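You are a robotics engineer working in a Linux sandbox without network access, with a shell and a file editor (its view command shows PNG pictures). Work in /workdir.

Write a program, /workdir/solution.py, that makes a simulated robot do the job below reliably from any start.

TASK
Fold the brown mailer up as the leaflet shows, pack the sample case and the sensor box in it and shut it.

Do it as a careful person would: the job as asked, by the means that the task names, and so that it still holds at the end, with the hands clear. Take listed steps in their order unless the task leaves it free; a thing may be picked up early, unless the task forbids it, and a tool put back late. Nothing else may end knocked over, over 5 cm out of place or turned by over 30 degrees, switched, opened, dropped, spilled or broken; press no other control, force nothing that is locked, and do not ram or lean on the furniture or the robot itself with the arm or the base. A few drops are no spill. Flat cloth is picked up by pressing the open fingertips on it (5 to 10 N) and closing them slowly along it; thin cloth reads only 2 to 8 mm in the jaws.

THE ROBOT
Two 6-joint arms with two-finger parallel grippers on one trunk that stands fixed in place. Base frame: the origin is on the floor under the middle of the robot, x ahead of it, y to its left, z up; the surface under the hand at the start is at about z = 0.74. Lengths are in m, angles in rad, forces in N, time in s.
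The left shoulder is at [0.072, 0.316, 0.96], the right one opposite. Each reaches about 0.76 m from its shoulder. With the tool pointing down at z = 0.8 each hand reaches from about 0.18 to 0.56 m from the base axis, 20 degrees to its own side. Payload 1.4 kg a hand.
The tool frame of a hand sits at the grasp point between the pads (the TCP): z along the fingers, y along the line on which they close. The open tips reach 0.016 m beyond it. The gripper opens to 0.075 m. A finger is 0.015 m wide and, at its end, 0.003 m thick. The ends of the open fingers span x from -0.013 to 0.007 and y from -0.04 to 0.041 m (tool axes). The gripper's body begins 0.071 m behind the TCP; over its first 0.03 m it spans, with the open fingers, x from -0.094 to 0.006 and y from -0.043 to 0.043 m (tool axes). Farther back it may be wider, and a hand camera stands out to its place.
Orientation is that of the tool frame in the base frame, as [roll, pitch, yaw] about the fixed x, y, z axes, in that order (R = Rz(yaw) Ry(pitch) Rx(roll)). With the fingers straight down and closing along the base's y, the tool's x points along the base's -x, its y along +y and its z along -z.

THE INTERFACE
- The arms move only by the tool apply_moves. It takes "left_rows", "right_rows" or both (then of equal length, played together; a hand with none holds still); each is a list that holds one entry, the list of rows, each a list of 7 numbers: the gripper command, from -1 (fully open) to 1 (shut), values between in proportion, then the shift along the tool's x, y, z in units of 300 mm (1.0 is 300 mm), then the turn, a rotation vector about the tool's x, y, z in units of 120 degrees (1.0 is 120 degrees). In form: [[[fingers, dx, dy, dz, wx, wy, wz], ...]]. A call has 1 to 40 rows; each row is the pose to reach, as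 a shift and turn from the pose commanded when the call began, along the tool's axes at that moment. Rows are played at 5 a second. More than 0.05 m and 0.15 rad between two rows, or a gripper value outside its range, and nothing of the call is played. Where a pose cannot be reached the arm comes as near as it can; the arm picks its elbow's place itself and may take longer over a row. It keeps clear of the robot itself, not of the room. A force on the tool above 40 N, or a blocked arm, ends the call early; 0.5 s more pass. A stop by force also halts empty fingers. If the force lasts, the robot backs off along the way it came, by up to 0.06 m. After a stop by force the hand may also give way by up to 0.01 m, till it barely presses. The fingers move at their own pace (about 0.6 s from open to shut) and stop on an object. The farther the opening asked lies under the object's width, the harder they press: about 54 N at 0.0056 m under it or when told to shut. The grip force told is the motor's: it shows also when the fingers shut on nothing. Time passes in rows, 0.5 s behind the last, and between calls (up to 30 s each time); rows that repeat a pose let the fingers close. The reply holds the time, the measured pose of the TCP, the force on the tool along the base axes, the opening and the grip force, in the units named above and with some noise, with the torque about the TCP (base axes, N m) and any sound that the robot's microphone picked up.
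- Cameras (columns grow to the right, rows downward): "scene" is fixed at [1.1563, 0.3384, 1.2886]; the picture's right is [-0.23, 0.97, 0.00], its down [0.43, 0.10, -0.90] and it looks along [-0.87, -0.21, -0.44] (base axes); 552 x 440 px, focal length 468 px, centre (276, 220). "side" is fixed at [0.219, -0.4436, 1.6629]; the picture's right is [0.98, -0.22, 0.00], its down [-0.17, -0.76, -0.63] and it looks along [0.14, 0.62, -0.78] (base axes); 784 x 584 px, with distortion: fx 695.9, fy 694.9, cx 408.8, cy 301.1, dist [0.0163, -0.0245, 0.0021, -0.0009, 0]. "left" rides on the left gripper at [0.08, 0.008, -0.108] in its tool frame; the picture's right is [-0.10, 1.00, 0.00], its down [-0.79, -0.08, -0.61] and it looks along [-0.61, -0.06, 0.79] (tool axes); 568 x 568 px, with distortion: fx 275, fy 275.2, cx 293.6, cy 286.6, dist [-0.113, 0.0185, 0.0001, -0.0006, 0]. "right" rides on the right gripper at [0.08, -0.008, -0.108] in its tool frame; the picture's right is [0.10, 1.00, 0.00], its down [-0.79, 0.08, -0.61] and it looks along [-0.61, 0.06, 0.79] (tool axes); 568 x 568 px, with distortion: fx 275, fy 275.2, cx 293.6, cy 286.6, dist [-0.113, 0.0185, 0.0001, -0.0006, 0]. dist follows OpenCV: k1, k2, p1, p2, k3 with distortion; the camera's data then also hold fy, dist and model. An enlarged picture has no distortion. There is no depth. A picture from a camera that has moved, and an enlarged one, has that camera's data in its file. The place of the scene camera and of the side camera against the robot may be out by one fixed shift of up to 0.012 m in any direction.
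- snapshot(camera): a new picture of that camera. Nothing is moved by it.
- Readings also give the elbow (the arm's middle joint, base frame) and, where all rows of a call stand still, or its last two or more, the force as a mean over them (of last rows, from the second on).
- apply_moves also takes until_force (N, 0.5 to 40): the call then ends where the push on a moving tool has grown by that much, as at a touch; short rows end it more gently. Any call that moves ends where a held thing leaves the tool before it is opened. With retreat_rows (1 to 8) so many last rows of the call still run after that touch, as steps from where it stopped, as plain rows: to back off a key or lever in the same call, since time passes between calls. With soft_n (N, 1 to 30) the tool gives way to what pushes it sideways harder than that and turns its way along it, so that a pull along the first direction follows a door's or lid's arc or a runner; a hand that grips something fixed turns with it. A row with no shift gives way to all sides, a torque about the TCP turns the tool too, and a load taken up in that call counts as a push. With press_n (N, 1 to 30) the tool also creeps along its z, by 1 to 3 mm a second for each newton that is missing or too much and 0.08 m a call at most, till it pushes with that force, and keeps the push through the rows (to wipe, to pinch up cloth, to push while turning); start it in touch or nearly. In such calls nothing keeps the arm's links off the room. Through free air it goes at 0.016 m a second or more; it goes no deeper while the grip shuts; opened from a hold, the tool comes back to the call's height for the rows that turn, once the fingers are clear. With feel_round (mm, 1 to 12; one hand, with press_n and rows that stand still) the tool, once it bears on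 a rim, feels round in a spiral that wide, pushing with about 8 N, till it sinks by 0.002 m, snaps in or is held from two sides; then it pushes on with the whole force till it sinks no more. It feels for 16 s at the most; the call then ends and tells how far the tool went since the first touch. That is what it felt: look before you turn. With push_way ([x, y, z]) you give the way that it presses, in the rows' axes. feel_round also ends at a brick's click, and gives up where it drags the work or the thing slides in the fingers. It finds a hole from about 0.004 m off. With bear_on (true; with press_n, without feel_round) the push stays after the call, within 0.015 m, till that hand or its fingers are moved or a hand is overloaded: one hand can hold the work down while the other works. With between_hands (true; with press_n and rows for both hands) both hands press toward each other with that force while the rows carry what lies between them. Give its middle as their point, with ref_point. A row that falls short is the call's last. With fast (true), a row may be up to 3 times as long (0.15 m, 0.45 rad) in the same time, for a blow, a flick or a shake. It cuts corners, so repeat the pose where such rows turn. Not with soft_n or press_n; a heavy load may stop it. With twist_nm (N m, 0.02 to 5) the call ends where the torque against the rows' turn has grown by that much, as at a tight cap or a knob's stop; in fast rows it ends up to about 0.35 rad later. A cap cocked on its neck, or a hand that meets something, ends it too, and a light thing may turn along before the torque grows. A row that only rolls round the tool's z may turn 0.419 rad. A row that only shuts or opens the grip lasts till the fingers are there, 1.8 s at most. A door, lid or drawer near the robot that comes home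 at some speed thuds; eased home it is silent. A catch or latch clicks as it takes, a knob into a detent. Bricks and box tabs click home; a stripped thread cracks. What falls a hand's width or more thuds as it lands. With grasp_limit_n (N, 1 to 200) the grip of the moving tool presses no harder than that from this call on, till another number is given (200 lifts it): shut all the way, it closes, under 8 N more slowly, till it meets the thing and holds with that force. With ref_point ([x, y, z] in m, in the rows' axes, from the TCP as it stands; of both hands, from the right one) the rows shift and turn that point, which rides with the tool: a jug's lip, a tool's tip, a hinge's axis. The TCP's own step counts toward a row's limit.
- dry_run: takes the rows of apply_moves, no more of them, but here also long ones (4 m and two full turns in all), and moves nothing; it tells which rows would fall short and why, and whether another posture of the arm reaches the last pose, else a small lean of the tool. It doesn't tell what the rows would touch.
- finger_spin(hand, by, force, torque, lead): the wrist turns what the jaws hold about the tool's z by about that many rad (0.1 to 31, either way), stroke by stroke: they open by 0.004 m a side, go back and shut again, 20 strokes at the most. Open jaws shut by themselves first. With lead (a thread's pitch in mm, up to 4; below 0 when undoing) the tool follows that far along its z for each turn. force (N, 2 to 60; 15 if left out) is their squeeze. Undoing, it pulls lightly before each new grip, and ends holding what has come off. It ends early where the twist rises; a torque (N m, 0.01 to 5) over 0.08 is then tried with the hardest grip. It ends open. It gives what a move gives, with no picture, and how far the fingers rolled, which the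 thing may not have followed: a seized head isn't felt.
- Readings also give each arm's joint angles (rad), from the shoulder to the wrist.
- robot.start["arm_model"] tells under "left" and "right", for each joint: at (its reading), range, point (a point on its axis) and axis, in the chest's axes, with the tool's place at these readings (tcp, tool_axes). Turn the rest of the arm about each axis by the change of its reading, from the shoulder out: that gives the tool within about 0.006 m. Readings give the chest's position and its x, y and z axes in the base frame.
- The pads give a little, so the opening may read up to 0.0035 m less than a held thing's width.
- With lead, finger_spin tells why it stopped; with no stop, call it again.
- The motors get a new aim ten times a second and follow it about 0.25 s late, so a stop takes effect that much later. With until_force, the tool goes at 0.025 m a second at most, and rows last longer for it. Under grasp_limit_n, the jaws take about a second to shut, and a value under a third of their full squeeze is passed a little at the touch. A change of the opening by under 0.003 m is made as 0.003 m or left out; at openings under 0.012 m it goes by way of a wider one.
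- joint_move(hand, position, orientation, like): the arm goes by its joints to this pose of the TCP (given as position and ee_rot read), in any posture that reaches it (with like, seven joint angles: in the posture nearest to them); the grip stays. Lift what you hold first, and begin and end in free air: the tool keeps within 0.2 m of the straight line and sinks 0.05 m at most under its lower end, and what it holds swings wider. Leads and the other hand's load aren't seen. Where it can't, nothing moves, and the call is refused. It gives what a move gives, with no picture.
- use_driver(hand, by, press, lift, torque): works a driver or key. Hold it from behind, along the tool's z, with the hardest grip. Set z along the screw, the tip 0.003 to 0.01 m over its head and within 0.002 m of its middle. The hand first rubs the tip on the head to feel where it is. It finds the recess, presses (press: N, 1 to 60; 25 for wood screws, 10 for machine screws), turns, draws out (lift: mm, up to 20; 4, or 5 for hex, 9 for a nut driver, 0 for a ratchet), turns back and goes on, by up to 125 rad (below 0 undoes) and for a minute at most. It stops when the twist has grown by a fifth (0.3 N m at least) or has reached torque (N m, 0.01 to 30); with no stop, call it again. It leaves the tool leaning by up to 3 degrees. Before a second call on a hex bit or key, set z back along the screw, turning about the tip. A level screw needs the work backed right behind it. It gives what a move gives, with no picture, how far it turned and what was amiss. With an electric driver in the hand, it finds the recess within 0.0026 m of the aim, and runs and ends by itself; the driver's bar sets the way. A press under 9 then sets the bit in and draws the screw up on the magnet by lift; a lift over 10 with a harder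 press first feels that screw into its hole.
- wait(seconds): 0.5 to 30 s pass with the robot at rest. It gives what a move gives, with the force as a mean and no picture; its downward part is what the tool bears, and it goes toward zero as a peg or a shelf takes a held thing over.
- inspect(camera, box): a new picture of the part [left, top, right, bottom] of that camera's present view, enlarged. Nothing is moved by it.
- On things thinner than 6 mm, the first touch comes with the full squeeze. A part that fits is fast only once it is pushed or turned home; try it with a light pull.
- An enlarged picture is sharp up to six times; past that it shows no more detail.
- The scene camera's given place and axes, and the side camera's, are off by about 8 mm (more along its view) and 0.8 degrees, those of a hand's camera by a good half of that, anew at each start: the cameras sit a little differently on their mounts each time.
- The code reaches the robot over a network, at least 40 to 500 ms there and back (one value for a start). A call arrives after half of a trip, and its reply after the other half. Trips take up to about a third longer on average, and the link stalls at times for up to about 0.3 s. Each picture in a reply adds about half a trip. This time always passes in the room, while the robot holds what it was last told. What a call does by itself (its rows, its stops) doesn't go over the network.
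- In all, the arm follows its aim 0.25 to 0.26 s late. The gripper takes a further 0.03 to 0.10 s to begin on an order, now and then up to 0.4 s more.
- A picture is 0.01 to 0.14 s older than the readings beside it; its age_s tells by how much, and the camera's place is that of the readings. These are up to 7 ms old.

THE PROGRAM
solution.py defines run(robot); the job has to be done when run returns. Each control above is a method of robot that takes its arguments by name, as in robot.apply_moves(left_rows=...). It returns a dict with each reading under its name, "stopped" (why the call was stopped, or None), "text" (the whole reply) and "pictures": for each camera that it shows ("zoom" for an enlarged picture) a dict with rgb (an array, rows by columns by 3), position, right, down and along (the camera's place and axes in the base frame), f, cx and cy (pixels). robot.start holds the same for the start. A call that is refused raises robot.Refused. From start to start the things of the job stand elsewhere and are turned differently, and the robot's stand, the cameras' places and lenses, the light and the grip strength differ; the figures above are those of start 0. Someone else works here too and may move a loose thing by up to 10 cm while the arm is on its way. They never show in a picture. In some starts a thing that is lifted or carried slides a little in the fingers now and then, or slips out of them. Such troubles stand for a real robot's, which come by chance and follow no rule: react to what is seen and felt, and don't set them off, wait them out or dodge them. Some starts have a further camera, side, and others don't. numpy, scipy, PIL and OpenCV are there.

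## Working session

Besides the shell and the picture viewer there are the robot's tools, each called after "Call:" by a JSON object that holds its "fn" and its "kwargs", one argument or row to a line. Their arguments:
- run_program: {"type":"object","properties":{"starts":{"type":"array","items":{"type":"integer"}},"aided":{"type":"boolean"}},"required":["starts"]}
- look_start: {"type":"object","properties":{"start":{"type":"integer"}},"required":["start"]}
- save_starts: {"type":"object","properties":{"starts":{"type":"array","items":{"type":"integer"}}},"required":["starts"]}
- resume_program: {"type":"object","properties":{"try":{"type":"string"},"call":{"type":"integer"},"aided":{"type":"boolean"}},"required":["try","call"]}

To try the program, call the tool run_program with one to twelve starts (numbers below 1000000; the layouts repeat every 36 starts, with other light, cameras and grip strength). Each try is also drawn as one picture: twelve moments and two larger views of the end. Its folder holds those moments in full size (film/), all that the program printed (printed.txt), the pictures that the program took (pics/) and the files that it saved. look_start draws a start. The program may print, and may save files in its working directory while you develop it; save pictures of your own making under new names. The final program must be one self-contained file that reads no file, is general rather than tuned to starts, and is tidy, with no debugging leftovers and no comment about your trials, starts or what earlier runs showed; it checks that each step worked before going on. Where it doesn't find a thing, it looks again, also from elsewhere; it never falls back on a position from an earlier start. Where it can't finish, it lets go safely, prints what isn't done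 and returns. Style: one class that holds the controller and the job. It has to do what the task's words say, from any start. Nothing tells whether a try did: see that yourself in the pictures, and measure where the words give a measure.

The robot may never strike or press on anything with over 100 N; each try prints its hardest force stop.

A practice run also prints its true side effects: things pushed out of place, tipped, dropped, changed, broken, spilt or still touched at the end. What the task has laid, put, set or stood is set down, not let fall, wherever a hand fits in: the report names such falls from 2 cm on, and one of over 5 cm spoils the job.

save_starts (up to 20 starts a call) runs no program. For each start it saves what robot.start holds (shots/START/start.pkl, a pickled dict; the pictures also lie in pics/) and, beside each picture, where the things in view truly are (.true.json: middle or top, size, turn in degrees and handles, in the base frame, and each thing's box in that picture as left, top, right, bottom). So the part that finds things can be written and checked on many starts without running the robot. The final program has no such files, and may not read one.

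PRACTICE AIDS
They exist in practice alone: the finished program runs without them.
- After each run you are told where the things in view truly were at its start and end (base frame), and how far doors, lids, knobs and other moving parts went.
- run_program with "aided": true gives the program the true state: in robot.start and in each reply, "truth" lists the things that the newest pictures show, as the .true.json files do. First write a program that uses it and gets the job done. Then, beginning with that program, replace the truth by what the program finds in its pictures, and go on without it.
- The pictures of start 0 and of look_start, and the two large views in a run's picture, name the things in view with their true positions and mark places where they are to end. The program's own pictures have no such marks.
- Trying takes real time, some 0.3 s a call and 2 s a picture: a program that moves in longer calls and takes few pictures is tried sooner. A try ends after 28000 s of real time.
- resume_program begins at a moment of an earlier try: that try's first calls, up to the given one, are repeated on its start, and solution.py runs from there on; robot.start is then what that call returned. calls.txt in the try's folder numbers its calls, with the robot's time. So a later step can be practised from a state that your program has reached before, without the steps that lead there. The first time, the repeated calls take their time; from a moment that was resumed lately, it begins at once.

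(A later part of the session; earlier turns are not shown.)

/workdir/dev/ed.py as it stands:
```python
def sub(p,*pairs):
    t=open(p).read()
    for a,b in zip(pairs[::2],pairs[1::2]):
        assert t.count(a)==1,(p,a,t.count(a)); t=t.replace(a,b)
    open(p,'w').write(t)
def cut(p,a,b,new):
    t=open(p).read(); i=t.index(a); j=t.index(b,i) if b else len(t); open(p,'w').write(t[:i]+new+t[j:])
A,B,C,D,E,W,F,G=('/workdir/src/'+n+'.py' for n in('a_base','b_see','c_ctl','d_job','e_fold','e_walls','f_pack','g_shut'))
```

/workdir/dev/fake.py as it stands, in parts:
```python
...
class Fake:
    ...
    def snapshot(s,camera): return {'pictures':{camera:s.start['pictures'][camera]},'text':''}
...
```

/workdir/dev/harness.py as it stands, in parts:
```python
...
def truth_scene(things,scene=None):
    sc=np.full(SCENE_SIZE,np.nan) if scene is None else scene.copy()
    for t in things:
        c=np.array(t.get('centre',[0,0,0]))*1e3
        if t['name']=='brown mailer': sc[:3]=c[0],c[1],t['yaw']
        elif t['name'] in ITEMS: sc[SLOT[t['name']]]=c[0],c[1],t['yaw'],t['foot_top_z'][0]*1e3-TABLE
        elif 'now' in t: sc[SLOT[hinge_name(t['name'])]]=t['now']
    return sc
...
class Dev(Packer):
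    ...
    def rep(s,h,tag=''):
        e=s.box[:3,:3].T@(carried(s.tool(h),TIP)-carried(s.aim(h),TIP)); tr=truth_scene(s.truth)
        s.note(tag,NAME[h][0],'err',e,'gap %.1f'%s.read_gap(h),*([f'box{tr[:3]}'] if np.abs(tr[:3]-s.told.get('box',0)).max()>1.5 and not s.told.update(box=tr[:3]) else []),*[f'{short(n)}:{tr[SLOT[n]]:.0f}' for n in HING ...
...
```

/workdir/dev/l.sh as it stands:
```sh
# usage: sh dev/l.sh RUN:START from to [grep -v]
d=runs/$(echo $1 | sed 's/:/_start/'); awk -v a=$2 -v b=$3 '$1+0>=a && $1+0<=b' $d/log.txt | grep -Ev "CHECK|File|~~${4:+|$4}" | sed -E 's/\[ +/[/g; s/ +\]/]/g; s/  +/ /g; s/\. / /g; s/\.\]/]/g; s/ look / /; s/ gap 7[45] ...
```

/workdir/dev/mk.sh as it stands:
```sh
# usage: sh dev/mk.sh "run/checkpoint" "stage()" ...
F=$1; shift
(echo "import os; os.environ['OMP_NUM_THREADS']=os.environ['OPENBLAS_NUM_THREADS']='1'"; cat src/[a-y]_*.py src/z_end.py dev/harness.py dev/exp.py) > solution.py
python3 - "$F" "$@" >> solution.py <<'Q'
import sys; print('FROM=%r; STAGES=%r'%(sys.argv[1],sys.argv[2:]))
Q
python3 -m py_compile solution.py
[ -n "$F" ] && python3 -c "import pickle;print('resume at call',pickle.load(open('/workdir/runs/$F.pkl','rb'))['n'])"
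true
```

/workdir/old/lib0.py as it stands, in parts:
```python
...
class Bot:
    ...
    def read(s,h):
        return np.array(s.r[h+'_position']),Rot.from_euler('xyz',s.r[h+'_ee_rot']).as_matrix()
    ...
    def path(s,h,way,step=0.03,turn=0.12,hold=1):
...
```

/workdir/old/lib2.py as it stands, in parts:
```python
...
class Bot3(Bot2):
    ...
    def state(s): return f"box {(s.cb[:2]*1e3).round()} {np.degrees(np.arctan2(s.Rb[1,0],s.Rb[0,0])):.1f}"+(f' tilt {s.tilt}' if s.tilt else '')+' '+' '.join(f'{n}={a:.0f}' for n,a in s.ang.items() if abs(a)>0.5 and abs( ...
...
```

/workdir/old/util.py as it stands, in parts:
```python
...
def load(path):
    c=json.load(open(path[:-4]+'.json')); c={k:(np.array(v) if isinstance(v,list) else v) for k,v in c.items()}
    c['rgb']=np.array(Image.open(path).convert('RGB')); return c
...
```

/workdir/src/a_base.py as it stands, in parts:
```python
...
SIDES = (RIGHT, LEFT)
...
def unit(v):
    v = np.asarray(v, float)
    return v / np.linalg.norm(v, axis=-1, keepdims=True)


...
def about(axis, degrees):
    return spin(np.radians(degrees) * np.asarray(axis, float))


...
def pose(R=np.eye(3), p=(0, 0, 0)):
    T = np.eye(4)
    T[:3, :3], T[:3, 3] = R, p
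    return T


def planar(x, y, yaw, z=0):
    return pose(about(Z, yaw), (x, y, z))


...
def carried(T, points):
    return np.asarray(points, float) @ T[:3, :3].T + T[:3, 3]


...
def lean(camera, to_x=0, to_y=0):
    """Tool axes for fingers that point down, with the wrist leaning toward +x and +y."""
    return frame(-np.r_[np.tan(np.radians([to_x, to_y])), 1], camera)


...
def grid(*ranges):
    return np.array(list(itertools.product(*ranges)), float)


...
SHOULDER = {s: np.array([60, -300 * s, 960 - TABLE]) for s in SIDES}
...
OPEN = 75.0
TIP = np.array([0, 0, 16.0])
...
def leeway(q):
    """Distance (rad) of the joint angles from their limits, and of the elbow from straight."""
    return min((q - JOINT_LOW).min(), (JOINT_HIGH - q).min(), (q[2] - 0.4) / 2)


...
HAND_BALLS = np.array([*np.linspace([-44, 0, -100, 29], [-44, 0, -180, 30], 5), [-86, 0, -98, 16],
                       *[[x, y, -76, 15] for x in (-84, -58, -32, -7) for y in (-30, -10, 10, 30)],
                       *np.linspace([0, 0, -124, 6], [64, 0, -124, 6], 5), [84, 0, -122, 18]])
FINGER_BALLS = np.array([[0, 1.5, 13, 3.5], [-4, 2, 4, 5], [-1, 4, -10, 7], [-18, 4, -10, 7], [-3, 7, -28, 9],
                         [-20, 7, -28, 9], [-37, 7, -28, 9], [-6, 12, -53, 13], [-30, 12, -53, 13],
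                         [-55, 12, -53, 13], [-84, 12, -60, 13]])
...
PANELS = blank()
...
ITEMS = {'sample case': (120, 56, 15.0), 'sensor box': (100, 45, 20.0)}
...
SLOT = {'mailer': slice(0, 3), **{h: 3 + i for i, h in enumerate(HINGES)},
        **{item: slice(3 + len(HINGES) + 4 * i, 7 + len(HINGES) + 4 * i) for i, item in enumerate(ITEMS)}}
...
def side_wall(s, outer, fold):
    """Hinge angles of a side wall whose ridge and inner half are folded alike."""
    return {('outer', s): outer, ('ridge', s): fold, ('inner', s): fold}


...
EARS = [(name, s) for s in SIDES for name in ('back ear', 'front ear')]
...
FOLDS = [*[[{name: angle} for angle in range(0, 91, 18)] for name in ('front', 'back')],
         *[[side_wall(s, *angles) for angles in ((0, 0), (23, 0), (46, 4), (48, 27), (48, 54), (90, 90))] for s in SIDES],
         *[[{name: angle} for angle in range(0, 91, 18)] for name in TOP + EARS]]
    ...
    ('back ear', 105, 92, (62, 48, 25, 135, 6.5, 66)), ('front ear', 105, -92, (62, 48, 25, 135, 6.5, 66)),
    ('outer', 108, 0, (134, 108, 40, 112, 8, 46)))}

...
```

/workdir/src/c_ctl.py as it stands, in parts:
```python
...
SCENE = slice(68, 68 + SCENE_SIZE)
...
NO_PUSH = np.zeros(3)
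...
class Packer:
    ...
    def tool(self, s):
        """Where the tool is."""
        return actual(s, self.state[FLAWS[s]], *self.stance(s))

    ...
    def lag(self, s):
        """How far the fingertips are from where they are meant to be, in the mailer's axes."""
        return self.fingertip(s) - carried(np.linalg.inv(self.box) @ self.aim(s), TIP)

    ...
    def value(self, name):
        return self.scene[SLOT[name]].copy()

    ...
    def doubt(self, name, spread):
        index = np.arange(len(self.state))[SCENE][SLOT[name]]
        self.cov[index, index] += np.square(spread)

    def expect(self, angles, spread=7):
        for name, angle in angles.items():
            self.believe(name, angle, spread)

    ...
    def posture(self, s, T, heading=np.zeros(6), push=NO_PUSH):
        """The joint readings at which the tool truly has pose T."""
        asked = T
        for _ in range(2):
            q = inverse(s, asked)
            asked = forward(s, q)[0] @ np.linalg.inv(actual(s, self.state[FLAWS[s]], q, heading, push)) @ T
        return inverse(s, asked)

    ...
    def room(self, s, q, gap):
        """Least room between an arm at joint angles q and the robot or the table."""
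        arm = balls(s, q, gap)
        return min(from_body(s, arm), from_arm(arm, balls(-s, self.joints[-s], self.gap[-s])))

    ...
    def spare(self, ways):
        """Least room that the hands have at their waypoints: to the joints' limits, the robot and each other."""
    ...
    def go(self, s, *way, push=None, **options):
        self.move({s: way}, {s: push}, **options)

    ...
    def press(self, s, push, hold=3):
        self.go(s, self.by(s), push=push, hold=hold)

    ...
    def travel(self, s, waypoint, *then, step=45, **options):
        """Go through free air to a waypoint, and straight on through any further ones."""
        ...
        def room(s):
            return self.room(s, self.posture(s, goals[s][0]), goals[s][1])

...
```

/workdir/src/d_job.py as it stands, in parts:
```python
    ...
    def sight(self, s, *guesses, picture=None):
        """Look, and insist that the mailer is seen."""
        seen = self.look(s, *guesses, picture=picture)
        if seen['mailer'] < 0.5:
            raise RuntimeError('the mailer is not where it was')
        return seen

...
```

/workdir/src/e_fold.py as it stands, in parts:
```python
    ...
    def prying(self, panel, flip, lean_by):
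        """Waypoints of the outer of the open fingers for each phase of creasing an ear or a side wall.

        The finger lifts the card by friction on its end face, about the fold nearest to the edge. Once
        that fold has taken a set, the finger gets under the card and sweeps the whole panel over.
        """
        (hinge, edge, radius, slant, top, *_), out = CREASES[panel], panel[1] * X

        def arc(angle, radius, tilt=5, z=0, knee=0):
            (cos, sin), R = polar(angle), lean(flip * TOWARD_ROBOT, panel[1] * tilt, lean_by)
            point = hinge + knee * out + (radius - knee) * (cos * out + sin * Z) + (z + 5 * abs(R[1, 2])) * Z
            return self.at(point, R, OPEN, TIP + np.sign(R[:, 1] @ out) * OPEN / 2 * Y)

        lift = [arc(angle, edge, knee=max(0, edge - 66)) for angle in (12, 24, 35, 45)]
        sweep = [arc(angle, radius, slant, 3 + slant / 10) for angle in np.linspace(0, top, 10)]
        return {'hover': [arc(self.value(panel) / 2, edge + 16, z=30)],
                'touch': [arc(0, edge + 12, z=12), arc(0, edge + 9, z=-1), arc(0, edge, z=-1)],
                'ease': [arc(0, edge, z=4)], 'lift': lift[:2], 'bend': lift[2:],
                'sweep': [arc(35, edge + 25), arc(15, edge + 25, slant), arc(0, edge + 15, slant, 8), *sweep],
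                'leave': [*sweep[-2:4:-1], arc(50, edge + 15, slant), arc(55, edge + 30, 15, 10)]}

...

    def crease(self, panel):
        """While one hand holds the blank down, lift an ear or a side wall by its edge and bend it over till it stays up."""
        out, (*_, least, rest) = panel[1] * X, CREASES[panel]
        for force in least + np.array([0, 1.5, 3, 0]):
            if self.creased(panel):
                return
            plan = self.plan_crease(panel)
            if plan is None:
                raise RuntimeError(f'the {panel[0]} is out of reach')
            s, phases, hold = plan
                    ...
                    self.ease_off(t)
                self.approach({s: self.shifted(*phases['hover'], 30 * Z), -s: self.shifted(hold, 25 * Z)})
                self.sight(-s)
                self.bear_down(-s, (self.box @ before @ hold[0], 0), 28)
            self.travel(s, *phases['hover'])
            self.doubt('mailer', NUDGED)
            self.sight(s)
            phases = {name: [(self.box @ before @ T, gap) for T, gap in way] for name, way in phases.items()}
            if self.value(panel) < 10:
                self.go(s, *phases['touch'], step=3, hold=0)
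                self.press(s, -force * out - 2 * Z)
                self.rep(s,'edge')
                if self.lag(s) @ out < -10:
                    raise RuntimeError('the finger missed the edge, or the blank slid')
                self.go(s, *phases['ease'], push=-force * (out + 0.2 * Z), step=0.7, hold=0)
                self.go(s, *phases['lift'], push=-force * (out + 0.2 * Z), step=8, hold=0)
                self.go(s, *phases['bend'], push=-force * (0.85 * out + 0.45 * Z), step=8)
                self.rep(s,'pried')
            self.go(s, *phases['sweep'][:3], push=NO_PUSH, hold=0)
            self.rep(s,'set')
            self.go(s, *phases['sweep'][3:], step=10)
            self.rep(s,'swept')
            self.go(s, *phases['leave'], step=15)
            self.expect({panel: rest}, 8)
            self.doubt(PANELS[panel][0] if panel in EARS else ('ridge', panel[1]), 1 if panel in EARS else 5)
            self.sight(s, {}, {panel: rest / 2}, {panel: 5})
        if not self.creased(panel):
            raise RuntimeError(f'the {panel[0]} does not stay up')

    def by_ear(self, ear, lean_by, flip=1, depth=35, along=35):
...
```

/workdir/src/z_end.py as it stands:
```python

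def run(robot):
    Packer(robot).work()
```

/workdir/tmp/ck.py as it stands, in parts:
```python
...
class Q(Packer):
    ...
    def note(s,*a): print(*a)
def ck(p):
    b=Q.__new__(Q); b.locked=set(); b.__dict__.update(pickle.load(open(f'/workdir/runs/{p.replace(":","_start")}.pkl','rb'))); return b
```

Call:
{"fn": "resume_program", "kwargs": {
  "try": "103_start0",
  "call": 175,
  "aided": true
}}

```text
start 0: the program ran to its end; ended at 452 s after 30 calls; force stops 0; side effects: mailer is still touched; picture: runs/109_start0/film.png
truly, at the start (base frame, m): brown mailer middle [0.276, 0.125, 0.741], turned -59.0 degrees; sample case middle [0.415, 0.515, 0.749], turned 140.0 degrees; brown mailer inside top [0.279, 0.127, 0.743], turned -59.0 degrees; sensor box middle [0.397, -0.258, 0.75], turned -43.0 degrees; brown mailer left inner wall middle [0.166, 0.307, 0.741], turned to 0.0 degrees (shut 90.0, open 0.0); brown mailer left wall top middle [0.184, 0.276, 0.741], turned to 0.0 degrees (shut 90.0, open 0.0); brown mailer left back ear middle [0.29, 0.291, 0.741], turned to 0.0 degrees (shut 90.0, open 0.0); brown mailer left lid wing middle [0.383, 0.331, 0.741], turned to 0.0 degrees (shut 90.0, open 0.0); brown mailer left outer wall middle [0.203, 0.246, 0.741], turned to 0.0 degrees (shut 90.0, open 0.0); brown mailer right inner wall middle [0.385, -0.057, 0.741], turned to 0.0 degrees (shut 90.0, open 0.0); brown mailer right front ear middle [0.262, -0.041, 0.741], turned to -0.0 degrees (shut 90.0, open 0.0); brown mailer left front ear middle [0.122, 0.19, 0.741], turned to -0.0 degrees (shut 90.0, open 0.0); brown mailer right wall top middle [0.367, -0.027, 0.741], turned to 0.0 degrees (shut 90.0, open 0.0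); brown mailer right outer wall middle [0.349, 0.004, 0.741], turned to 0.0 degrees (shut 90.0, open 0.0)
truly, at the end (base frame, m): brown mailer middle [0.316, -0.002, 0.741], turned -89.0 degrees; sample case middle [0.415, 0.515, 0.749], turned 140.0 degrees; brown mailer inside top [0.32, -0.002, 0.743], turned -89.0 degrees; sensor box middle [0.39, -0.378, 0.75], turned -30.0 degrees; brown mailer right outer wall middle [0.318, -0.132, 0.766], turned to 48.3 degrees (shut 90.0, open 0.0); brown mailer left inner wall middle [0.315, 0.168, 0.824], turned to 6.9 degrees (shut 90.0, open 0.0); brown mailer right wall top middle [0.318, -0.156, 0.793], turned to 5.2 degrees (shut 90.0, open 0.0); brown mailer front wall middle [0.218, -0.003, 0.741], turned to 0.0 degrees (shut 90.0, open 0.0); brown mailer right front ear middle [0.22, -0.12, 0.769], turned to 67.2 degrees (shut 90.0, open 0.0); brown mailer left wall top middle [0.315, 0.151, 0.793], turned to 6.8 degrees (shut 90.0, open 0.0); brown mailer back wall middle [0.416, -0.001, 0.741], turned to 0.0 degrees (shut 90.0, open 0.0); brown mailer right back ear middle [0.415, -0.119, 0.769], turned to 65.1 degrees (shut 90.0, open 0.0); brown mailer right inner wall middle [0.318, -0.173, 0.824], turned to 8.8 degrees (shut 90.0, open 0.0); brown mailer left outer wall middle [0.315, 0.128, 0.766], turned to 48.0 degrees (shut 90.0, open 0.0); brown mailer left front ear middle [0.218, 0.113, 0.769], turned to 67.3 degrees (shut 90.0, open 0.0); brown mailer left back ear middle [0.413, 0.116, 0.769], turned to 66.0 degrees (shut 90.0, open 0.0)
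truly, parts that move: brown mailer left inner wall turns from 90 (shut) to 0 (open) degrees: 0 at the start, 0 to 21 on the way, 6.9 at the end; brown mailer left wall top turns from 90 (shut) to 0 (open) degrees: 0 at the start, 0 to 20.6 on the way, 6.8 at the end; brown mailer left back ear turns from 90 (shut) to 0 (open) degrees: 0 at the start, 0 to 66.1 on the way, 66 at the end; brown mailer left lid wing turns from 90 (shut) to 0 (open) degrees: 0 at the start, 0 to 0 on the way, 0 at the end; brown mailer left outer wall turns from 90 (shut) to 0 (open) degrees: 0 at the start, 0 to 100.5 on the way, 48 at the end; brown mailer right inner wall turns from 90 (shut) to 0 (open) degrees: 0 at the start, -0.4 to 24.7 on the way, 8.8 at the end; brown mailer right front ear turns from 90 (shut) to 0 (open) degrees: -0 at the start, -0 to 67.2 on the way, 67.2 at the end; brown mailer left front ear turns from 90 (shut) to 0 (open) degrees: -0 at the start, -0 to 67.3 on the way, 67.3 at the end
```

```bash
cd /workdir; W=150 sh dev/l.sh 109:0 175 999
```

```text
175 == crease(('outer',1))
177 r 0.87 d[-0.1 -0.4 -0.1] box[331.5 1.9 -90] e[15.5 3.9 -1] lfe=73!67(-) lbe=72!66(-)
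179 edge r err [7 -2.4 -0.1] rr:-0 lfe:67 lbe:66
182 pried r err [3.1 -3.6 -1.8] rr:18 ri:25 lfe:67 lbe:66
183 set r err [-1.3 -8.2 -0.9] rr:2 ri:6 lfe:67 lbe:66
184 swept r err [2.7 -2.3 -3.3] ro:101 rr:10 ri:14 lfe:67 lbe:66
186 r 0.75 d[-0 0.4 0.1] box[331.5 1.9 -90.1] e[15.5 3.9 -1.1] ro=53!48(0.3) rr=5(-) ri=0!9(0.7) lfe=72!67(0.8) lbe=73!66(-)
186 == crease(('outer',-1))
191 r 0.63 d[0 1.1 0.1] box[330.4 1.8 -89.9] e[14.4 3.8 -0.9] rbe=67(0.7) ri=0!9(0.3) lfe=77!67(0.7) lbe=67(1.0)
196 l 0.91 d[2.2 -1 -0] box[331.2 4 -90] e[15.2 6 -1] rbe=69!65(0.7) ri=0!9(-) lfe=67(0.9)
198 edge l err [-10 -3.8 0.3] rbe:65 ro:48 ri:9
201 pried l err [-3.5 -4.4 -2.2] rbe:65 ro:48 ri:9 lr:21 li:21
202 set l err [-0.1 -7.3 -0.8] rbe:65 ro:48 ri:9 lr:4 li:4
203 swept l err [-4 -3.8 -3.5] rbe:65 ro:48 ri:9 lo:100 lr:12 li:12
205 l 0.88 d[-1.5 -0.1 -0] box[331.3 2.7 -90] e[15.3 4.7 -1] rfe=65(1.0) rbe=70!65(-) ro=53!48(0.7) ri=0!9(0.8) lbe=64(0.8) lo=51(0.9) lr=7(-) li=0!7(
```

```bash
cd /workdir; python3 - <<'Q'
import sys; sys.path.insert(0,'dev')
from ed import *
sub(E,"for angle in (12, 24, 35, 45)]","for angle in (12, 24, 37, 50)]")
cut(E,"            if self.value(panel) < 10:","            self.go(s, *phases['sweep'][:3]","""            if self.value(panel) < 10 and not self.pry(s, phases, out, force):
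                self.go(s, *phases['hover'], push=NO_PUSH)
                self.sight(s)
""")
sub(E,"""    def crease(self, panel):
""","""    def pry(self, s, phases, out, force):
        \"\"\"Lift a flat panel by its edge; tells whether the edge held the finger back to the end.\"\"\"
        self.go(s, *phases['touch'], step=3, hold=0)
        self.press(s, -force * out - 2 * Z)
        for phase, down, step in (('ease', 0.2, 0.7), ('lift', 0.2, 8), ('bend', 0.55, 8)):
            self.rep(s,phase)
            if self.lag(s) @ out < -11:
                return False
            self.go(s, *phases[phase], push=-force * unit(out + down * Z), step=step, hold=0)
        self.rep(s,'pried')
        return self.lag(s) @ out > -11

    def crease(self, panel):
""","""            self.expect({panel: rest}, 8)
            self.doubt(PANELS[panel][0] if panel in EARS else ('ridge', panel[1]), 1 if panel in EARS else 5)
""","""            self.expect({panel: rest}, 8)
            if panel in EARS:
                self.doubt(PANELS[panel][0], 1)
            else:
                self.expect(side_wall(panel[1], rest, 9), 5)
""")
sub(A,"(46, 4), (48, 27)","(48, 9), (48, 27)","(134, 108, 40, 112, 8, 46)","(134, 108, 40, 115, 8, 48)")
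Q
grep -n "def side_wall" -A4 src/a_base.py; W=160 sh dev/l.sh 103:8 30 70 "tips|choose"; grep -n MISHAP runs/103_start8/log.txt | cut -c1-150
```

```text
251:def side_wall(s, outer, fold):
252-    """Hinge angles of a side wall whose ridge and inner half are folded alike."""
253-    return {('outer', s): outer, ('ridge', s): fold, ('inner', s): fold}
254-
255-
31 l 0.93 d[0.3 1 0.2] box[556.8 200.9 96.6] e[21.8 -2.1 -0.4]
33 l 0.90 d[-1.1 -0.7 1.5] box[556.4 200.9 96.6] e[21.4 -2.1 -0.4]
34 depth 848.0
34 sample case [556.5 489 182.3] 0.77
34 sensor box [718.3 -139.2 40.4] 1.05
34 == clear_away
36 l 0.26 d[0 0 0] box[556.4 200.9 96.6] e[21.4 -2.1 -0.4]
37 sample case near [475.6 482.4 3] 0.69
39 l 0.71 d[-6.3 25.5 -1.6] box[575.9 211.6 95.3] e[40.9 8.6 -1.7] sampl[474 478.5 4.6](0.2)e[-71 -16.5 1.6]
40 sample case near [573.2 500.6 186.8] 0.89
42 l 0.98 d[0.6 -27.1 2.4] box[558.9 209.8 97.1] e[23.9 6.8 0.1] sampl[573.7 499.1 183.5](0.7)e[28.7 4.1 0.5]
44 grasp l err [-0.4 0.7 0.2] gap 56.0 box[535 203 97]
44 park [440 540 180]
50 l 0.86 d[-0.7 -0.9 0.6] box[558.8 210.2 96.8] e[23.8 7.2 -0.2] sampl[436 538.7 180](0.8)e[28 3.7 -0]
53 r 0.71 d[0 0 0] box[558.8 210.2 96.8] e[23.8 7.2 -0.2]
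54 sensor box near [718.1 -76.5 40.6] 0.76
56 r 0.65 d[8.9 -14.7 1.5] box[552.3 204.8 96.1] e[17.3 1.8 -0.9] senso[731.6 -67.9 40.3](1.0)e[13.6 1.1 -0.7]
58 r 0.84 d[-0.1 -0.6 1] box[552.4 204.7 96.2] e[17.4 1.7 -0.8] sampl[433.6 534.6 179.3](0.8)e[25.6 -0.4 -0.7]
62 raked r err [-5.7 9.6 -18.2] gap 0.0
65 r 0.84 d[0 0 0] box[552.4 204.7 96.2] e[17.4 1.7 -0.8]
66 sensor box near [727.9 -67.3 42.9] 1.02
68 r 0.68 d[-0.2 0.8 -0.7] box[552.9 205.2 96.2] e[17.9 2.2 -0.8] senso[725.7 -69.5 40.2](1.0)e[14.7 2.5 0.2]
57:96 MISHAP cannot grasp the sensor box ['f', 'clear_away', 'pick']
142:328 MISHAP the front wall is out of reach ['f', 'fold_tray', 'crease_wall', 'crank']
148:349 MISHAP the front wall is out of reach ['f', 'fold_tray', 'crease_wall', 'crank']
154:370 MISHAP the front wall is out of reach ['f', 'fold_tray', 'crease_wall', 'crank']
160:391 MISHAP the front wall is out of reach ['attempt', 'f', 'fold_tray', 'crease_wall', 'crank']
```

```bash
cd /workdir; W=130 sh dev/l.sh 103:8 69 130 "tips|choose|near"| grep -Ev "^[0-9]+ [lr] 0" ; W=150 sh dev/l.sh 103:8 305 330; grep -n "^ITEMS" -A2 src/a_base.py; ls runs/103_start8/looks | tr '\n' ' ' | cut -c100-330
```

```text
72 raked r err [-1.1 9.7 -16.6] gap 0.0
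82 raked r err [-3.1 8.3 -16] gap 0.0
92 raked r err [-3.8 8.7 -16] gap 0.0
96 MISHAP cannot grasp the sensor box ['f', 'clear_away', 'pick']
116 == clear_away
122 raked r err [-3.4 9.3 -15.8] gap 0.0
306 edge l err [0.4 -1.4 2.4] rfe:66 rbe:66 rr:1
309 pried l err [1.9 -1 1] rfe:66 rbe:66 rr:1 lo:29 lr:12 li:11
311 swept l err [-3.4 -2.8 -3.7] rfe:66 rbe:66 rr:1 lo:106 lr:6 li:5
313 l 0.86 d[-1.2 0.1 -0] box[412 2.8 -90.4] e[14 4.8 -0.4] rfe=64(0.8) rbe=70!66(-) ro=55!51(-) rr=-2!1(-) lo=52(0.8)
315 == fold_tray
318 r 0.80 d[-0.7 0.5 0] box[411.2 1.8 -90.2] e[13.2 3.8 -0.2] rbe=67(0.7) rr=-2!1(-)
320 pinch r err [-0.7 -0.9 -0.8] gap 2.0 rbe:79 ro:51 rr:1
321 top r err [-1 -2.4 1] gap 2.0 box[388 -3 -89] back:63 rfe:29 rbe:91 ro:50 rr:1
327 r 0.54 d[-0.8 4.3 0.1] box[408.1 -1 -90.9] e[14.1 6 -0.9] back=23(0.3) rfe=50(0.9) ro=59!45(0.0) rr=-3!1(0.1) lo=52!49(0.8) sampl[429.7 536.1 179.
328 MISHAP the front wall is out of reach ['f', 'fold_tray', 'crease_wall', 'crank']
237:ITEMS = {'sample case': (120, 56, 15.0), 'sensor box': (100, 45, 20.0)}
238-BODIES = [*PANELS, *ITEMS]
239-# The scene is one vector: the mailer's x, y and yaw, its hinge angles, and each item's x, y, yaw and z.
0029.pkl 0031.pkl 0033.pkl 0036.pkl 0037.pkl 0039.pkl 0040.pkl 0042.pkl 0050.pkl 0053.pkl 0054.pkl 0056.pkl 0058.pkl 0065.pkl 0066.pkl 0068.pkl 0075.pkl 0076.pkl 0078.pkl 0085.pkl 0086.pkl 0088.pkl 0095.pkl 0096.pkl 0100.pkl 0102.p
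```

```bash
cd /workdir; cat tmp/v.py | head -30; W=140 sh dev/l.sh 103:8 69 135 "tips|choose|raked" | head -32; python3 tmp/v.py 103:8 58 65
```

```text
import sys
exec(''.join(open(f'/workdir/src/{n}.py').read() for n in('a_base','b_see','c_ctl'))); exec(open('/workdir/dev/vis.py').read())
ims=[]
for n in sys.argv[2:]:
    b,h,p=restore(glob.glob(f'/workdir/runs/{sys.argv[1].replace(":","_start") if ":" in sys.argv[1] else sys.argv[1]+"_*"}/looks/{int(n):04d}.pkl')[0]); b.state=b.d.get('after',b.state)
    ims.append(overlay(p,b.camera(p),b.scene))
sheet(ims,min(len(ims),2 if len(ims)==4 else 3),int(os.environ.get('PW',568)))
75 r 0.91 d[-0.2 -0.2 0.1] box[551.6 204.8 96.1] e[16.6 1.8 -0.9] senso[651.6 -98.4 27.7](0.2)e[-59.4 -26.4 -12.3]
76 sensor box near [723.4 -69.6 41] 0.98
78 r 0.80 d[-0.3 -0.3 0.5] box[551.6 204.9 96.1] e[16.6 1.9 -0.9] senso[723.5 -70.5 39.9](1.0)e[12.5 1.5 -0.1]
85 r 0.91 d[0 0 0] box[551.6 204.9 96.1] e[16.6 1.9 -0.9]
86 sensor box near [726.2 -70.4 41.4] 0.98
88 r 0.74 d[-0.2 0.1 -0.1] box[551.8 204.9 96.2] e[16.8 1.9 -0.8]
95 r 0.91 d[0.1 -0 0.1] box[550.7 205 96.1] e[15.7 2 -0.9] senso[655.4 -106.3 37.8](0.3)e[-55.6 -34.3 -2.2]
96 sensor box near [726.2 -69.4 41.6] 0.98
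96 MISHAP cannot grasp the sensor box ['f', 'clear_away', 'pick']
116 r 0.96 d[-1.1 -3.2 0.3] box[549.7 203.6 96] e[14.7 0.6 -1] senso[723.1 -71.2 40.1](1.0)e[12.1 0.8 0.1]
116 l 0.93 d[3.2 5.1 -0] box[552.3 202.1 96] e[17.3 -0.9 -1] senso[725.3 -73 40.1](0.9)e[14.3 -1 0.1]
116 r 0.94 d[-0.1 0.2 -0] box[552.1 202.4 96.1] e[17.1 -0.6 -0.9] sampl[431.1 535.1 179.3](0.7)e[23.1 0.1 -0.7]
116 == clear_away
118 r 0.88 d[-0.8 -1.9 0.3] box[550.8 202.7 96.2] e[15.8 -0.3 -0.8] senso[723.7 -70.8 40](1.0)e[12.7 1.2 -0]
125 r 0.88 d[-0.3 -0.1 0.3] box[549.9 203.1 96.1] e[14.9 0.1 -0.9] senso[654.8 -106.9 36.2](0.3)e[-56.2 -34.9 -3.8]
126 sensor box near [727.5 -71.2 42.6] 0.98
128 r 0.65 d[-0.3 0.7 -0.1] box[550.4 203.2 96.2] e[15.4 0.2 -0.8] senso[723.6 -70.3 39.9](1.0)e[12.6 1.7 -0.1]
135 r 0.92 d[-0.1 -0.1 -0.1] box[549.7 203.5 96.2] e[14.7 0.5 -0.8] senso[653.3 -109 38.8](0.3)e[-58.7 -37 -1.2]
```

View /workdir/tmp/a.png

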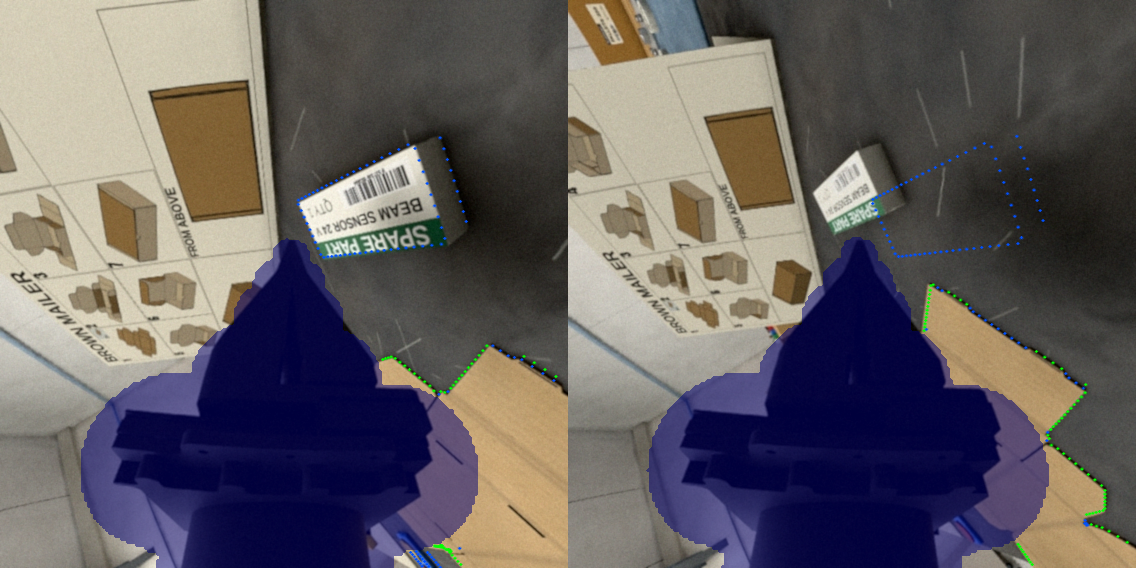

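```bash
cd /workdir; sed -n '59,63p' runs/103_start8/calls.txt | cut -c1-260; grep -c raked runs/103_start8/log.txt; grep -E "raked|park|grasp" runs/103_start8/log.txt | tail -7 | cut -c1-90;  grep -E "raked|park|grasp|sensor box \[" runs/103_start13/log.txt | cut -c1-90; ls runs/103_start8/*.pkl | xargs -n1 basename | tr '\n' ' '; cat tmp/ck.py; sed -n '/^def leeway/,/^def /p' src/a_base.py; grep -n "^JOINT_\|^SHOULDER\|^TIP" src/a_base.py
```

```text
59 137.5 s apply_moves
60 139.2 s apply_moves
61 140.6 s apply_moves
62 144.5 s apply_moves
63 145.8 s apply_moves
8
96 MISHAP cannot grasp the sensor box ['f', 'clear_away', 'pick']
122 raked r err [ -3.4   9.3 -15.8] gap 0.0
132 raked r err [ -3.8   8.3 -16.6] gap 0.0
142 raked r err [ -5.5  10.7 -18.1] gap 0.0
154 raked r err [-0.1 -3.7  1.1] gap 0.0
161 grasp r err [1.2 0.7 0.2] gap 48.0
161 park [ 460. -390.   30.]
34 sensor box [ 478.4 -323.6  123.5] 1.13
40 raked l err [-2.2  8.1  5.3] gap 0.0 box[ 413.   74. -113.]
47 grasp l err [-0.4 -0.9  0.9] gap 55.9
47 park [440. 450. 270.]
58 grasp r err [ 1.9 -1.5 -2.3] gap 44.1
58 park [ 460. -390.  120.]
clear_away168.pkl crease_blank315.pkl mishap328.pkl mishap349.pkl mishap370.pkl mishap391.pkl mishap96.pkl survey34.pkl work.pkl import sys
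exec(''.join(open(f'/workdir/src/{n}.py').read() for n in('a_base','b_see','c_ctl','d_job','e_fold','e_walls','f_pack','g_shut'))); exec(open('/workdir/dev/vis.py').read())
class Q(Packer):
    tell=True
    def note(s,*a): print(*a)
def ck(p):
    b=Q.__new__(Q); b.locked=set(); b.__dict__.update(pickle.load(open(f'/workdir/runs/{p.replace(":","_start")}.pkl','rb'))); return b
def leeway(q):
    """Distance (rad) of the joint angles from their limits, and of the elbow from straight."""
    return min((q - JOINT_LOW).min(), (JOINT_HIGH - q).min(), (q[2] - 0.4) / 2)


def torques(points, axes, at, force):
96:JOINT_LOW = np.array([-2.583, -1.536, 0.035, -1.536, 0.035, -2.059])
97:JOINT_HIGH = np.array([3.019, 2.059, 3.054, 1.536, 3.107, 2.059])
98:JOINT_ZERO = np.array([0, 0, np.pi / 2, 0, np.pi / 2, 0])
99:JOINT_POINTS = np.array([[0, 0, 0], [20, 0, 0], [20, 0, 264], [265, 0, 324], [339, 0, 324], [339, 0, 324]])
100:SHOULDER = {s: np.array([60, -300 * s, 960 - TABLE]) for s in SIDES}
104:TIP = np.array([0, 0, 16.0])
```

```bash
cd /workdir; cat > tmp/t.py <<'Q'
exec(open('tmp/ck.py').read())
b=ck('103:8/mishap96'); item='sensor box'
print(b.value(item))
for yaw in (40,70,100,130,160,10):
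  place=planar(723,-70,yaw,0); ok=[]
  for s,flip,along,across,offset in grid([1],SIDES,(0,12,-12,24,-24,36,-36,44,-44,50,-50),(0,6,-6,12,-12,18,-18),(0,15,-15,30,-30,40,-40)):
    R = lean(flip * X, along, across); low = (ITEMS[item][1] / 2 + 10) * abs(R[2, 1]) + 6 * abs(R[2, 0])
    hold=pose(R, np.array([offset, 0, max(5, 2 + low)]) - R @ TIP); s=int(s)
    q=b.posture(s,place@hold)
    if leeway(q)>0.04 and b.room(s,q,OPEN)>0: ok.append((flip,along,across,offset,round(leeway(q),2),round(b.room(s,q,OPEN))))
  print(yaw,len(ok),[tuple(map(float,o)) for o in sorted(ok,key=lambda w:abs(np.array(w[1:4]))@(1,3,.7))[:3]])
L=pickle.load(open('tmp/layouts.pkl','rb')); print(type(L), str(L[0] if not isinstance(L,dict) else next(iter(L.items())))[:300])
Q
python3 tmp/t.py; sed -n '/^def from_body/,/^def /p;/^def balls/,/^def /p' src/a_base.py; grep -n "_BALLS" -A3 src/a_base.py | head -20
```

```text
[726.15 -69.44  41.61   0.  ]
40 25 [(-1.0, -50.0, 0.0, -15.0, 0.05, 321.0), (-1.0, -50.0, 0.0, -30.0, 0.19, 316.0), (-1.0, -44.0, 0.0, -40.0, 0.09, 315.0)]
70 3 [(1.0, -44.0, 18.0, -40.0, 0.07, 316.0), (1.0, -50.0, 18.0, -40.0, 0.06, 320.0), (-1.0, -50.0, 18.0, -40.0, 0.08, 318.0)]
100 0 []
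130 0 []
160 9 [(1.0, 50.0, 6.0, 40.0, 0.07, 286.0), (1.0, 50.0, 12.0, 30.0, 0.14, 302.0), (1.0, 44.0, 12.0, 40.0, 0.06, 306.0)]
10 33 [(-1.0, -50.0, 0.0, -15.0, 0.17, 318.0), (-1.0, -44.0, 0.0, -30.0, 0.11, 316.0), (-1.0, -50.0, 0.0, -30.0, 0.27, 312.0)]
<class 'dict'> (0, {'brown mailer': {'name': 'brown mailer', 'centre': [0.276, 0.125, 0.741], 'size': [0.216, 0.133, 0.003], 'yaw': -59.0, 'tilt': 0, 'foot_top_z': [0.74, 0.743], 'box': [-13, 205, 110, 316]}, 'sample case': {'name': 'sample case', 'centre': [0.415, 0.515, 0.749], 'size': [0.12, 0.056, 0.019], 'yaw
def balls(s, q, gap):
    """The arm as balls (x, y, z, radius), from the shoulder to the fingers."""
    T, (_, shoulder, elbow, wrist, swivel, _), (_, pin, *_) = forward(s, q)
    ahead, neck = spin(pin * np.arctan2(60, 245)) @ unit(wrist - elbow), unit(swivel - wrist)
    over, out = np.cross(ahead, pin), np.cross(neck, pin)
    arm = [*np.linspace(np.r_[shoulder, 40], np.r_[elbow, 35], 7), np.r_[elbow + 18 * pin, 40],
           np.r_[elbow - 18 * pin, 40], np.r_[elbow + 55 * over + 40 * ahead, 42],
           *np.linspace(np.r_[elbow + 60 * over + 80 * ahead, 30], np.r_[wrist - 40 * ahead, 30], 5),
           np.r_[wrist + 8 * pin, 37], np.r_[wrist - 8 * pin, 37], np.r_[wrist + 20 * neck + 50 * out, 30],
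           np.r_[swivel + 55 * out, 34], np.r_[swivel + 80 * out, 34]]
    finger = FINGER_BALLS + [0, gap / 2, 0, 0]
    hand = np.vstack([HAND_BALLS, finger, finger * [1, -1, 1, 1]])
    return np.vstack([arm, np.c_[carried(T, hand[:, :3]), hand[:, 3]]])


def apart(A, B):
def from_body(s, arm):
    """Room between an arm's wrist and hand and the robot's beam and its own upper arm."""
    outer = arm[LINK_BALLS:]
    d = np.c_[outer[:, 0] - 160, abs(outer[:, 1]) - 450, abs(outer[:, 2] + TABLE - 835) - 42]
    beam = np.linalg.norm(np.maximum(d, 0), axis=1) + np.minimum(d.max(1), 0) - outer[:, 3]
    own = np.vstack([arm[:5], np.r_[SHOULDER[s] - 70 * Z, 50], np.r_[SHOULDER[s] - 30 * Z, 50]])
    return min(beam.min(), apart(own, arm[WRIST_BALLS:]).min())


def from_arm(A, B):
161:HAND_BALLS = np.array([*np.linspace([-44, 0, -100, 29], [-44, 0, -180, 30], 5), [-86, 0, -98, 16],
162-                       *[[x, y, -76, 15] for x in (-84, -58, -32, -7) for y in (-30, -10, 10, 30)],
163-                       *np.linspace([0, 0, -124, 6], [64, 0, -124, 6], 5), [84, 0, -122, 18]])
164:FINGER_BALLS = np.array([[0, 1.5, 13, 3.5], [-4, 2, 4, 5], [-1, 4, -10, 7], [-18, 4, -10, 7], [-3, 7, -28, 9],
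165-                         [-20, 7, -28, 9], [-37, 7, -28, 9], [-6, 12, -53, 13], [-30, 12, -53, 13],
166-                         [-55, 12, -53, 13], [-84, 12, -60, 13]])
167:BEAM_BALLS = grid((50, 115), range(-360, 361, 40), [835 - TABLE], [50])
168:LINK_BALLS, WRIST_BALLS = 15, 20
169-
170-
171-def balls(s, q, gap):
--
181:    finger = FINGER_BALLS + [0, gap / 2, 0, 0]
182:    hand = np.vstack([HAND_BALLS, finger, finger * [1, -1, 1, 1]])
183-    return np.vstack([arm, np.c_[carried(T, hand[:, :3]), hand[:, 3]]])
184-
185-
--
192:    outer = arm[LINK_BALLS:]
193-    d = np.c_[outer[:, 0] - 160, abs(outer[:, 1]) - 450, abs(outer[:, 2] + TABLE - 835) - 42]
```

```bash
cd /workdir; cat > dev/exp.py <<'Q'
def _rk(b,tilt,roll,force,gap=0):
    item='sensor box'; s=1
    place = b.value(item); top = np.r_[place[:2], ITEMS[item][2] + 2]; home = unit((SHOULDER[s] - top) * (1, 1, 0))
    R = lean(about(Z, roll) @ home, *tilt * home[:2]); tip=TIP+np.sign(R[2,1])*gap/2*Y
    way=[(pose(R, top + shift - R @ tip), gap) for shift in (35 * Z, 0, 25*home)]
    sp=b.spare({s:way}); 
    if sp<3: return b.note(tilt,roll,'unreach',sp)
    b.travel(s,way[0]); b.robot.snapshot(camera='right'); b.go(s,way[1],step=6,hold=0); p0=truth_scene(b.truth)[SLOT[item]]
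    b.press(s,-force*Z); z0=carried(b.tool(s),tip)[2]
    b.go(s,way[2],step=7); p1=truth_scene(b.truth)[SLOT[item]]; z1=carried(b.tool(s),tip)[2]; lag=b.lag(s)
    b.go(s,way[1],step=7); p2=truth_scene(b.truth)[SLOT[item]]
    b.note(tilt,roll,force,gap,'sp',sp,'z',z0,z1,(p1-p0)[:3],(p2-p0)[:3])
    b.go(s,way[0],push=NO_PUSH)
    b.state[SCENE][SLOT[item]][:3]+=np.nan_to_num(p2-p0)[:3]
Dev.rk=_rk
Q
sh dev/mk.sh 103_start8/mishap96 "rk(55,0,4)" "rk(55,0,9)" "rk(55,180,4)" "rk(55,60,4)" "rk(55,90,4)" "rk(55,90,9)" "rk(60,90,4,18)" "rk(45,0,4)" "rk(45,90,4)" "rk(65,90,4)"
```

```text
resume at call 96
```

Call:
{"fn": "resume_program", "kwargs": {
  "try": "103_start8",
  "call": 96,
  "aided": true
}}

```text
start 8: the program ran to its end; ended at 216 s after 11 calls; force stops 0; side effects: mailer sensor is still touched; picture: runs/110_start8/film.png
truly, at the start (base frame, m): brown mailer middle [0.535, 0.203, 0.741], turned 97.0 degrees; sample case middle [0.545, 0.495, 0.749], turned -177.0 degrees; brown mailer inside top [0.531, 0.202, 0.743], turned 97.0 degrees; sensor box middle [0.704, -0.14, 0.75], turned 39.0 degrees; brown mailer right lid wing middle [0.324, 0.299, 0.741], turned to 0.0 degrees (shut 90.0, open 0.0); brown mailer right back ear middle [0.421, 0.325, 0.741], turned to 0.0 degrees (shut 90.0, open 0.0); brown mailer right inner wall middle [0.509, 0.413, 0.741], turned to 0.0 degrees (shut 90.0, open 0.0); brown mailer right wall top middle [0.513, 0.378, 0.741], turned to 0.0 degrees (shut 90.0, open 0.0); brown mailer tuck flap middle [0.247, 0.168, 0.741], turned to -0.0 degrees (shut 90.0, open 0.0)
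truly, at the end (base frame, m): brown mailer middle [0.535, 0.203, 0.741], turned 97.0 degrees; sample case middle [0.408, 0.535, 0.749], turned 180.0 degrees; brown mailer inside top [0.531, 0.202, 0.743], turned 97.0 degrees; sensor box middle [0.712, -0.072, 0.75], turned 40.0 degrees; brown mailer left inner wall middle [0.56, -0.008, 0.741], turned to 0.0 degrees (shut 90.0, open 0.0); brown mailer left front ear middle [0.648, 0.081, 0.741], turned to -0.0 degrees (shut 90.0, open 0.0); brown mailer left wall top middle [0.556, 0.027, 0.741], turned to 0.0 degrees (shut 90.0, open 0.0); brown mailer left outer wall middle [0.552, 0.063, 0.741], turned to 0.0 degrees (shut 90.0, open 0.0); leaflet middle [0.92, 0.034, 0.873], turned -90.0 degrees; brown mailer right lid wing middle [0.324, 0.299, 0.741], turned to 0.0 degrees (shut 90.0, open 0.0); brown mailer right back ear middle [0.421, 0.325, 0.741], turned to 0.0 degrees (shut 90.0, open 0.0); brown mailer lid middle [0.34, 0.179, 0.741], turned to -0.0 degrees (shut 90.0, open 0.0); brown mailer back wall middle [0.436, 0.191, 0.741], turned to -0.0 degrees (shut 90.0, open 0.0); brown mailer left back ear middle [0.454, 0.057, 0.741], turned to 0.0 degrees (shut 90.0, open 0.0); brown mailer tuck flap middle [0.247, 0.168, 0.741], turned to -0.0 degrees (shut 90.0, open 0.0); brown mailer front wall middle [0.633, 0.215, 0.741], turned to 0.0 degrees (shut 90.0, open 0.0)
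truly, parts that move: brown mailer right lid wing turns from 90 (shut) to 0 (open) degrees: 0 at the start, 0 to 0 on the way, 0 at the end; brown mailer right back ear turns from 90 (shut) to 0 (open) degrees: 0 at the start, 0 to 0 on the way, 0 at the end; brown mailer right inner wall turns from 90 (shut) to 0 (open) degrees: 0 at the start, 0 to 0 on the way, 0 at the end; brown mailer right wall top turns from 90 (shut) to 0 (open) degrees: 0 at the start, 0 to 0 on the way, 0 at the end; brown mailer tuck flap turns from 90 (shut) to 0 (open) degrees: -0 at the start, -0 to -0 on the way, -0 at the end; brown mailer left inner wall turns from 90 (shut) to 0 (open) degrees: 0 at the start, 0 to 0 on the way, 0 at the end; brown mailer left lid wing turns from 90 (shut) to 0 (open) degrees: 0 at the start, 0 to 0 on the way, 0 at the end; brown mailer left back ear turns from 90 (shut) to 0 (open) degrees: 0 at the start, 0 to 0 on the way, 0 at the end
ons)
    ~~~~~~~~~~~^^^^^^^^^^^^^^^^
  File "solution.py", line 825, in play
    raise RuntimeError('a hand met something: ' + str(stopped))
RuntimeError: a hand met something: stopped in row 4 (right hand): the arm was blocked (hand on something outside); the commanded pose is now the measured one
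```

```bash
cd /workdir; W=150 sh dev/l.sh 110:8 96 999 "=="
```

```text
102 55 0 4 0 sp 29.5 z 25.81 28.08 [0 0 0] [0 0 0]
107 > stopped in row 4 (right hand): the arm was blocked (hand on something outside); the commanded pose is now the measured one
107 ^^^^^^^
```

```bash
cd /workdir; python3 - <<'Q'
import sys; sys.path.insert(0,'dev')
from ed import *
sub('dev/exp.py',"    if sp<3: return b.note(tilt,roll,'unreach',sp)","""    B=np.vstack([HAND_BALLS,FINGER_BALLS[2:],FINGER_BALLS[2:]*[1,-1,1,1]]); low=(carried(way[1][0],B[:,:3])[:,2]-B[:,3]); hb=low[:len(HAND_BALLS)].min(); fb=low[len(HAND_BALLS):].min()
    if sp<3 or hb<8: return b.note(tilt,roll,'unreach',sp,hb,fb)""","'sp',sp,","'sp',sp,hb,fb,")
Q
sh dev/mk.sh 103_start8/mishap96 "rk(50,180,4)" "rk(50,135,4)" "rk(50,-135,4)" "rk(55,90,4)" "rk(55,-90,4)" "rk(55,-90,8)" "rk(60,-90,4,18)" "rk(45,0,4)" "rk(50,-60,4)" "rk(50,60,4)" "rk(62,-100,4)"
```

```text
resume at call 96
```

Call:
{"fn": "resume_program", "kwargs": {
  "try": "103_start8",
  "call": 96,
  "aided": true
}}

```text
start 8: the program ran to its end; ended at 273 s after 42 calls; force stops 0; side effects: none; picture: runs/111_start8/film.png
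truly, at the start (base frame, m): brown mailer middle [0.535, 0.203, 0.741], turned 97.0 degrees; sample case middle [0.545, 0.495, 0.749], turned -177.0 degrees; brown mailer inside top [0.531, 0.202, 0.743], turned 97.0 degrees; sensor box middle [0.704, -0.14, 0.75], turned 39.0 degrees; brown mailer right lid wing middle [0.324, 0.299, 0.741], turned to 0.0 degrees (shut 90.0, open 0.0); brown mailer right back ear middle [0.421, 0.325, 0.741], turned to 0.0 degrees (shut 90.0, open 0.0); brown mailer right inner wall middle [0.509, 0.413, 0.741], turned to 0.0 degrees (shut 90.0, open 0.0); brown mailer right wall top middle [0.513, 0.378, 0.741], turned to 0.0 degrees (shut 90.0, open 0.0); brown mailer tuck flap middle [0.247, 0.168, 0.741], turned to -0.0 degrees (shut 90.0, open 0.0)
truly, at the end (base frame, m): brown mailer middle [0.535, 0.203, 0.741], turned 97.0 degrees; sample case middle [0.408, 0.535, 0.749], turned 180.0 degrees; brown mailer inside top [0.531, 0.202, 0.743], turned 97.0 degrees; sensor box middle [0.721, -0.069, 0.75], turned 41.0 degrees; brown mailer left inner wall middle [0.56, -0.008, 0.741], turned to 0.0 degrees (shut 90.0, open 0.0); brown mailer left front ear middle [0.648, 0.081, 0.741], turned to -0.0 degrees (shut 90.0, open 0.0); brown mailer left wall top middle [0.556, 0.027, 0.741], turned to 0.0 degrees (shut 90.0, open 0.0); brown mailer left outer wall middle [0.552, 0.063, 0.741], turned to 0.0 degrees (shut 90.0, open 0.0); leaflet middle [0.92, 0.034, 0.873], turned -90.0 degrees; brown mailer right lid wing middle [0.324, 0.299, 0.741], turned to 0.0 degrees (shut 90.0, open 0.0); brown mailer right back ear middle [0.421, 0.325, 0.741], turned to 0.0 degrees (shut 90.0, open 0.0); brown mailer lid middle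 [0.34, 0.179, 0.741], turned to -0.0 degrees (shut 90.0, open 0.0); brown mailer back wall middle [0.436, 0.191, 0.741], turned to -0.0 degrees (shut 90.0, open 0.0); brown mailer tuck flap middle [0.247, 0.168, 0.741], turned to -0.0 degrees (shut 90.0, open 0.0); brown mailer left back ear middle [0.454, 0.057, 0.741], turned to 0.0 degrees (shut 90.0, open 0.0); brown mailer right outer wall middle [0.518, 0.343, 0.741], turned to 0.0 degrees (shut 90.0, open 0.0)
truly, parts that move: brown mailer right lid wing turns from 90 (shut) to 0 (open) degrees: 0 at the start, 0 to 0 on the way, 0 at the end; brown mailer right back ear turns from 90 (shut) to 0 (open) degrees: 0 at the start, 0 to 0 on the way, 0 at the end; brown mailer right inner wall turns from 90 (shut) to 0 (open) degrees: 0 at the start, 0 to 0 on the way, 0 at the end; brown mailer right wall top turns from 90 (shut) to 0 (open) degrees: 0 at the start, 0 to 0 on the way, 0 at the end; brown mailer tuck flap turns from 90 (shut) to 0 (open) degrees: -0 at the start, -0 to -0 on the way, -0 at the end; brown mailer left inner wall turns from 90 (shut) to 0 (open) degrees: 0 at the start, 0 to 0 on the way, 0 at the end; brown mailer left wall top turns from 90 (shut) to 0 (open) degrees: 0 at the start, 0 to 0 on the way, 0 at the end; brown mailer left outer wall turns from 90 (shut) to 0 (open) degrees: 0 at the start, 0 to 0 on the way, 0 at the end
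```

```bash
cd /workdir; W=150 sh dev/l.sh 111:8 96 999 "=="
```

```text
96 50 180 unreach -286.4 3.61 -3.67
96 50 135 unreach -42.54 12.42 14.44
102 50 -135 4 0 sp 9.06 17.42 20.38 z 24.63 26.75 [-1 0 0] [1 1 0]
109 55 90 4 0 sp 75.02 35.28 26.79 z 23.81 25.89 [-8 -4 1] [4 1 0]
116 55 -90 4 0 sp 78.96 38.99 27.56 z 23.59 25.22 [-10 -3 0] [0 0 0]
123 55 -90 8 0 sp 78.96 38.99 27.56 z 22.84 24.24 [-7 -2 0] [6 1 0]
130 60 -90 4 18 sp 92.89 24.07 18.11 z 38.93 40.05 [-21 -6 0] [1 0 0]
131 45 0 unreach -23.97 46.0 34.29
131 50 -60 unreach -23.97 49.92 29.88
131 50 60 unreach -23.97 48.56 29.7
137 62 -100 4 0 sp 93.54 25.94 24.36 z 23.32 25.23 [-8 -2 0] [4 2 0]
```

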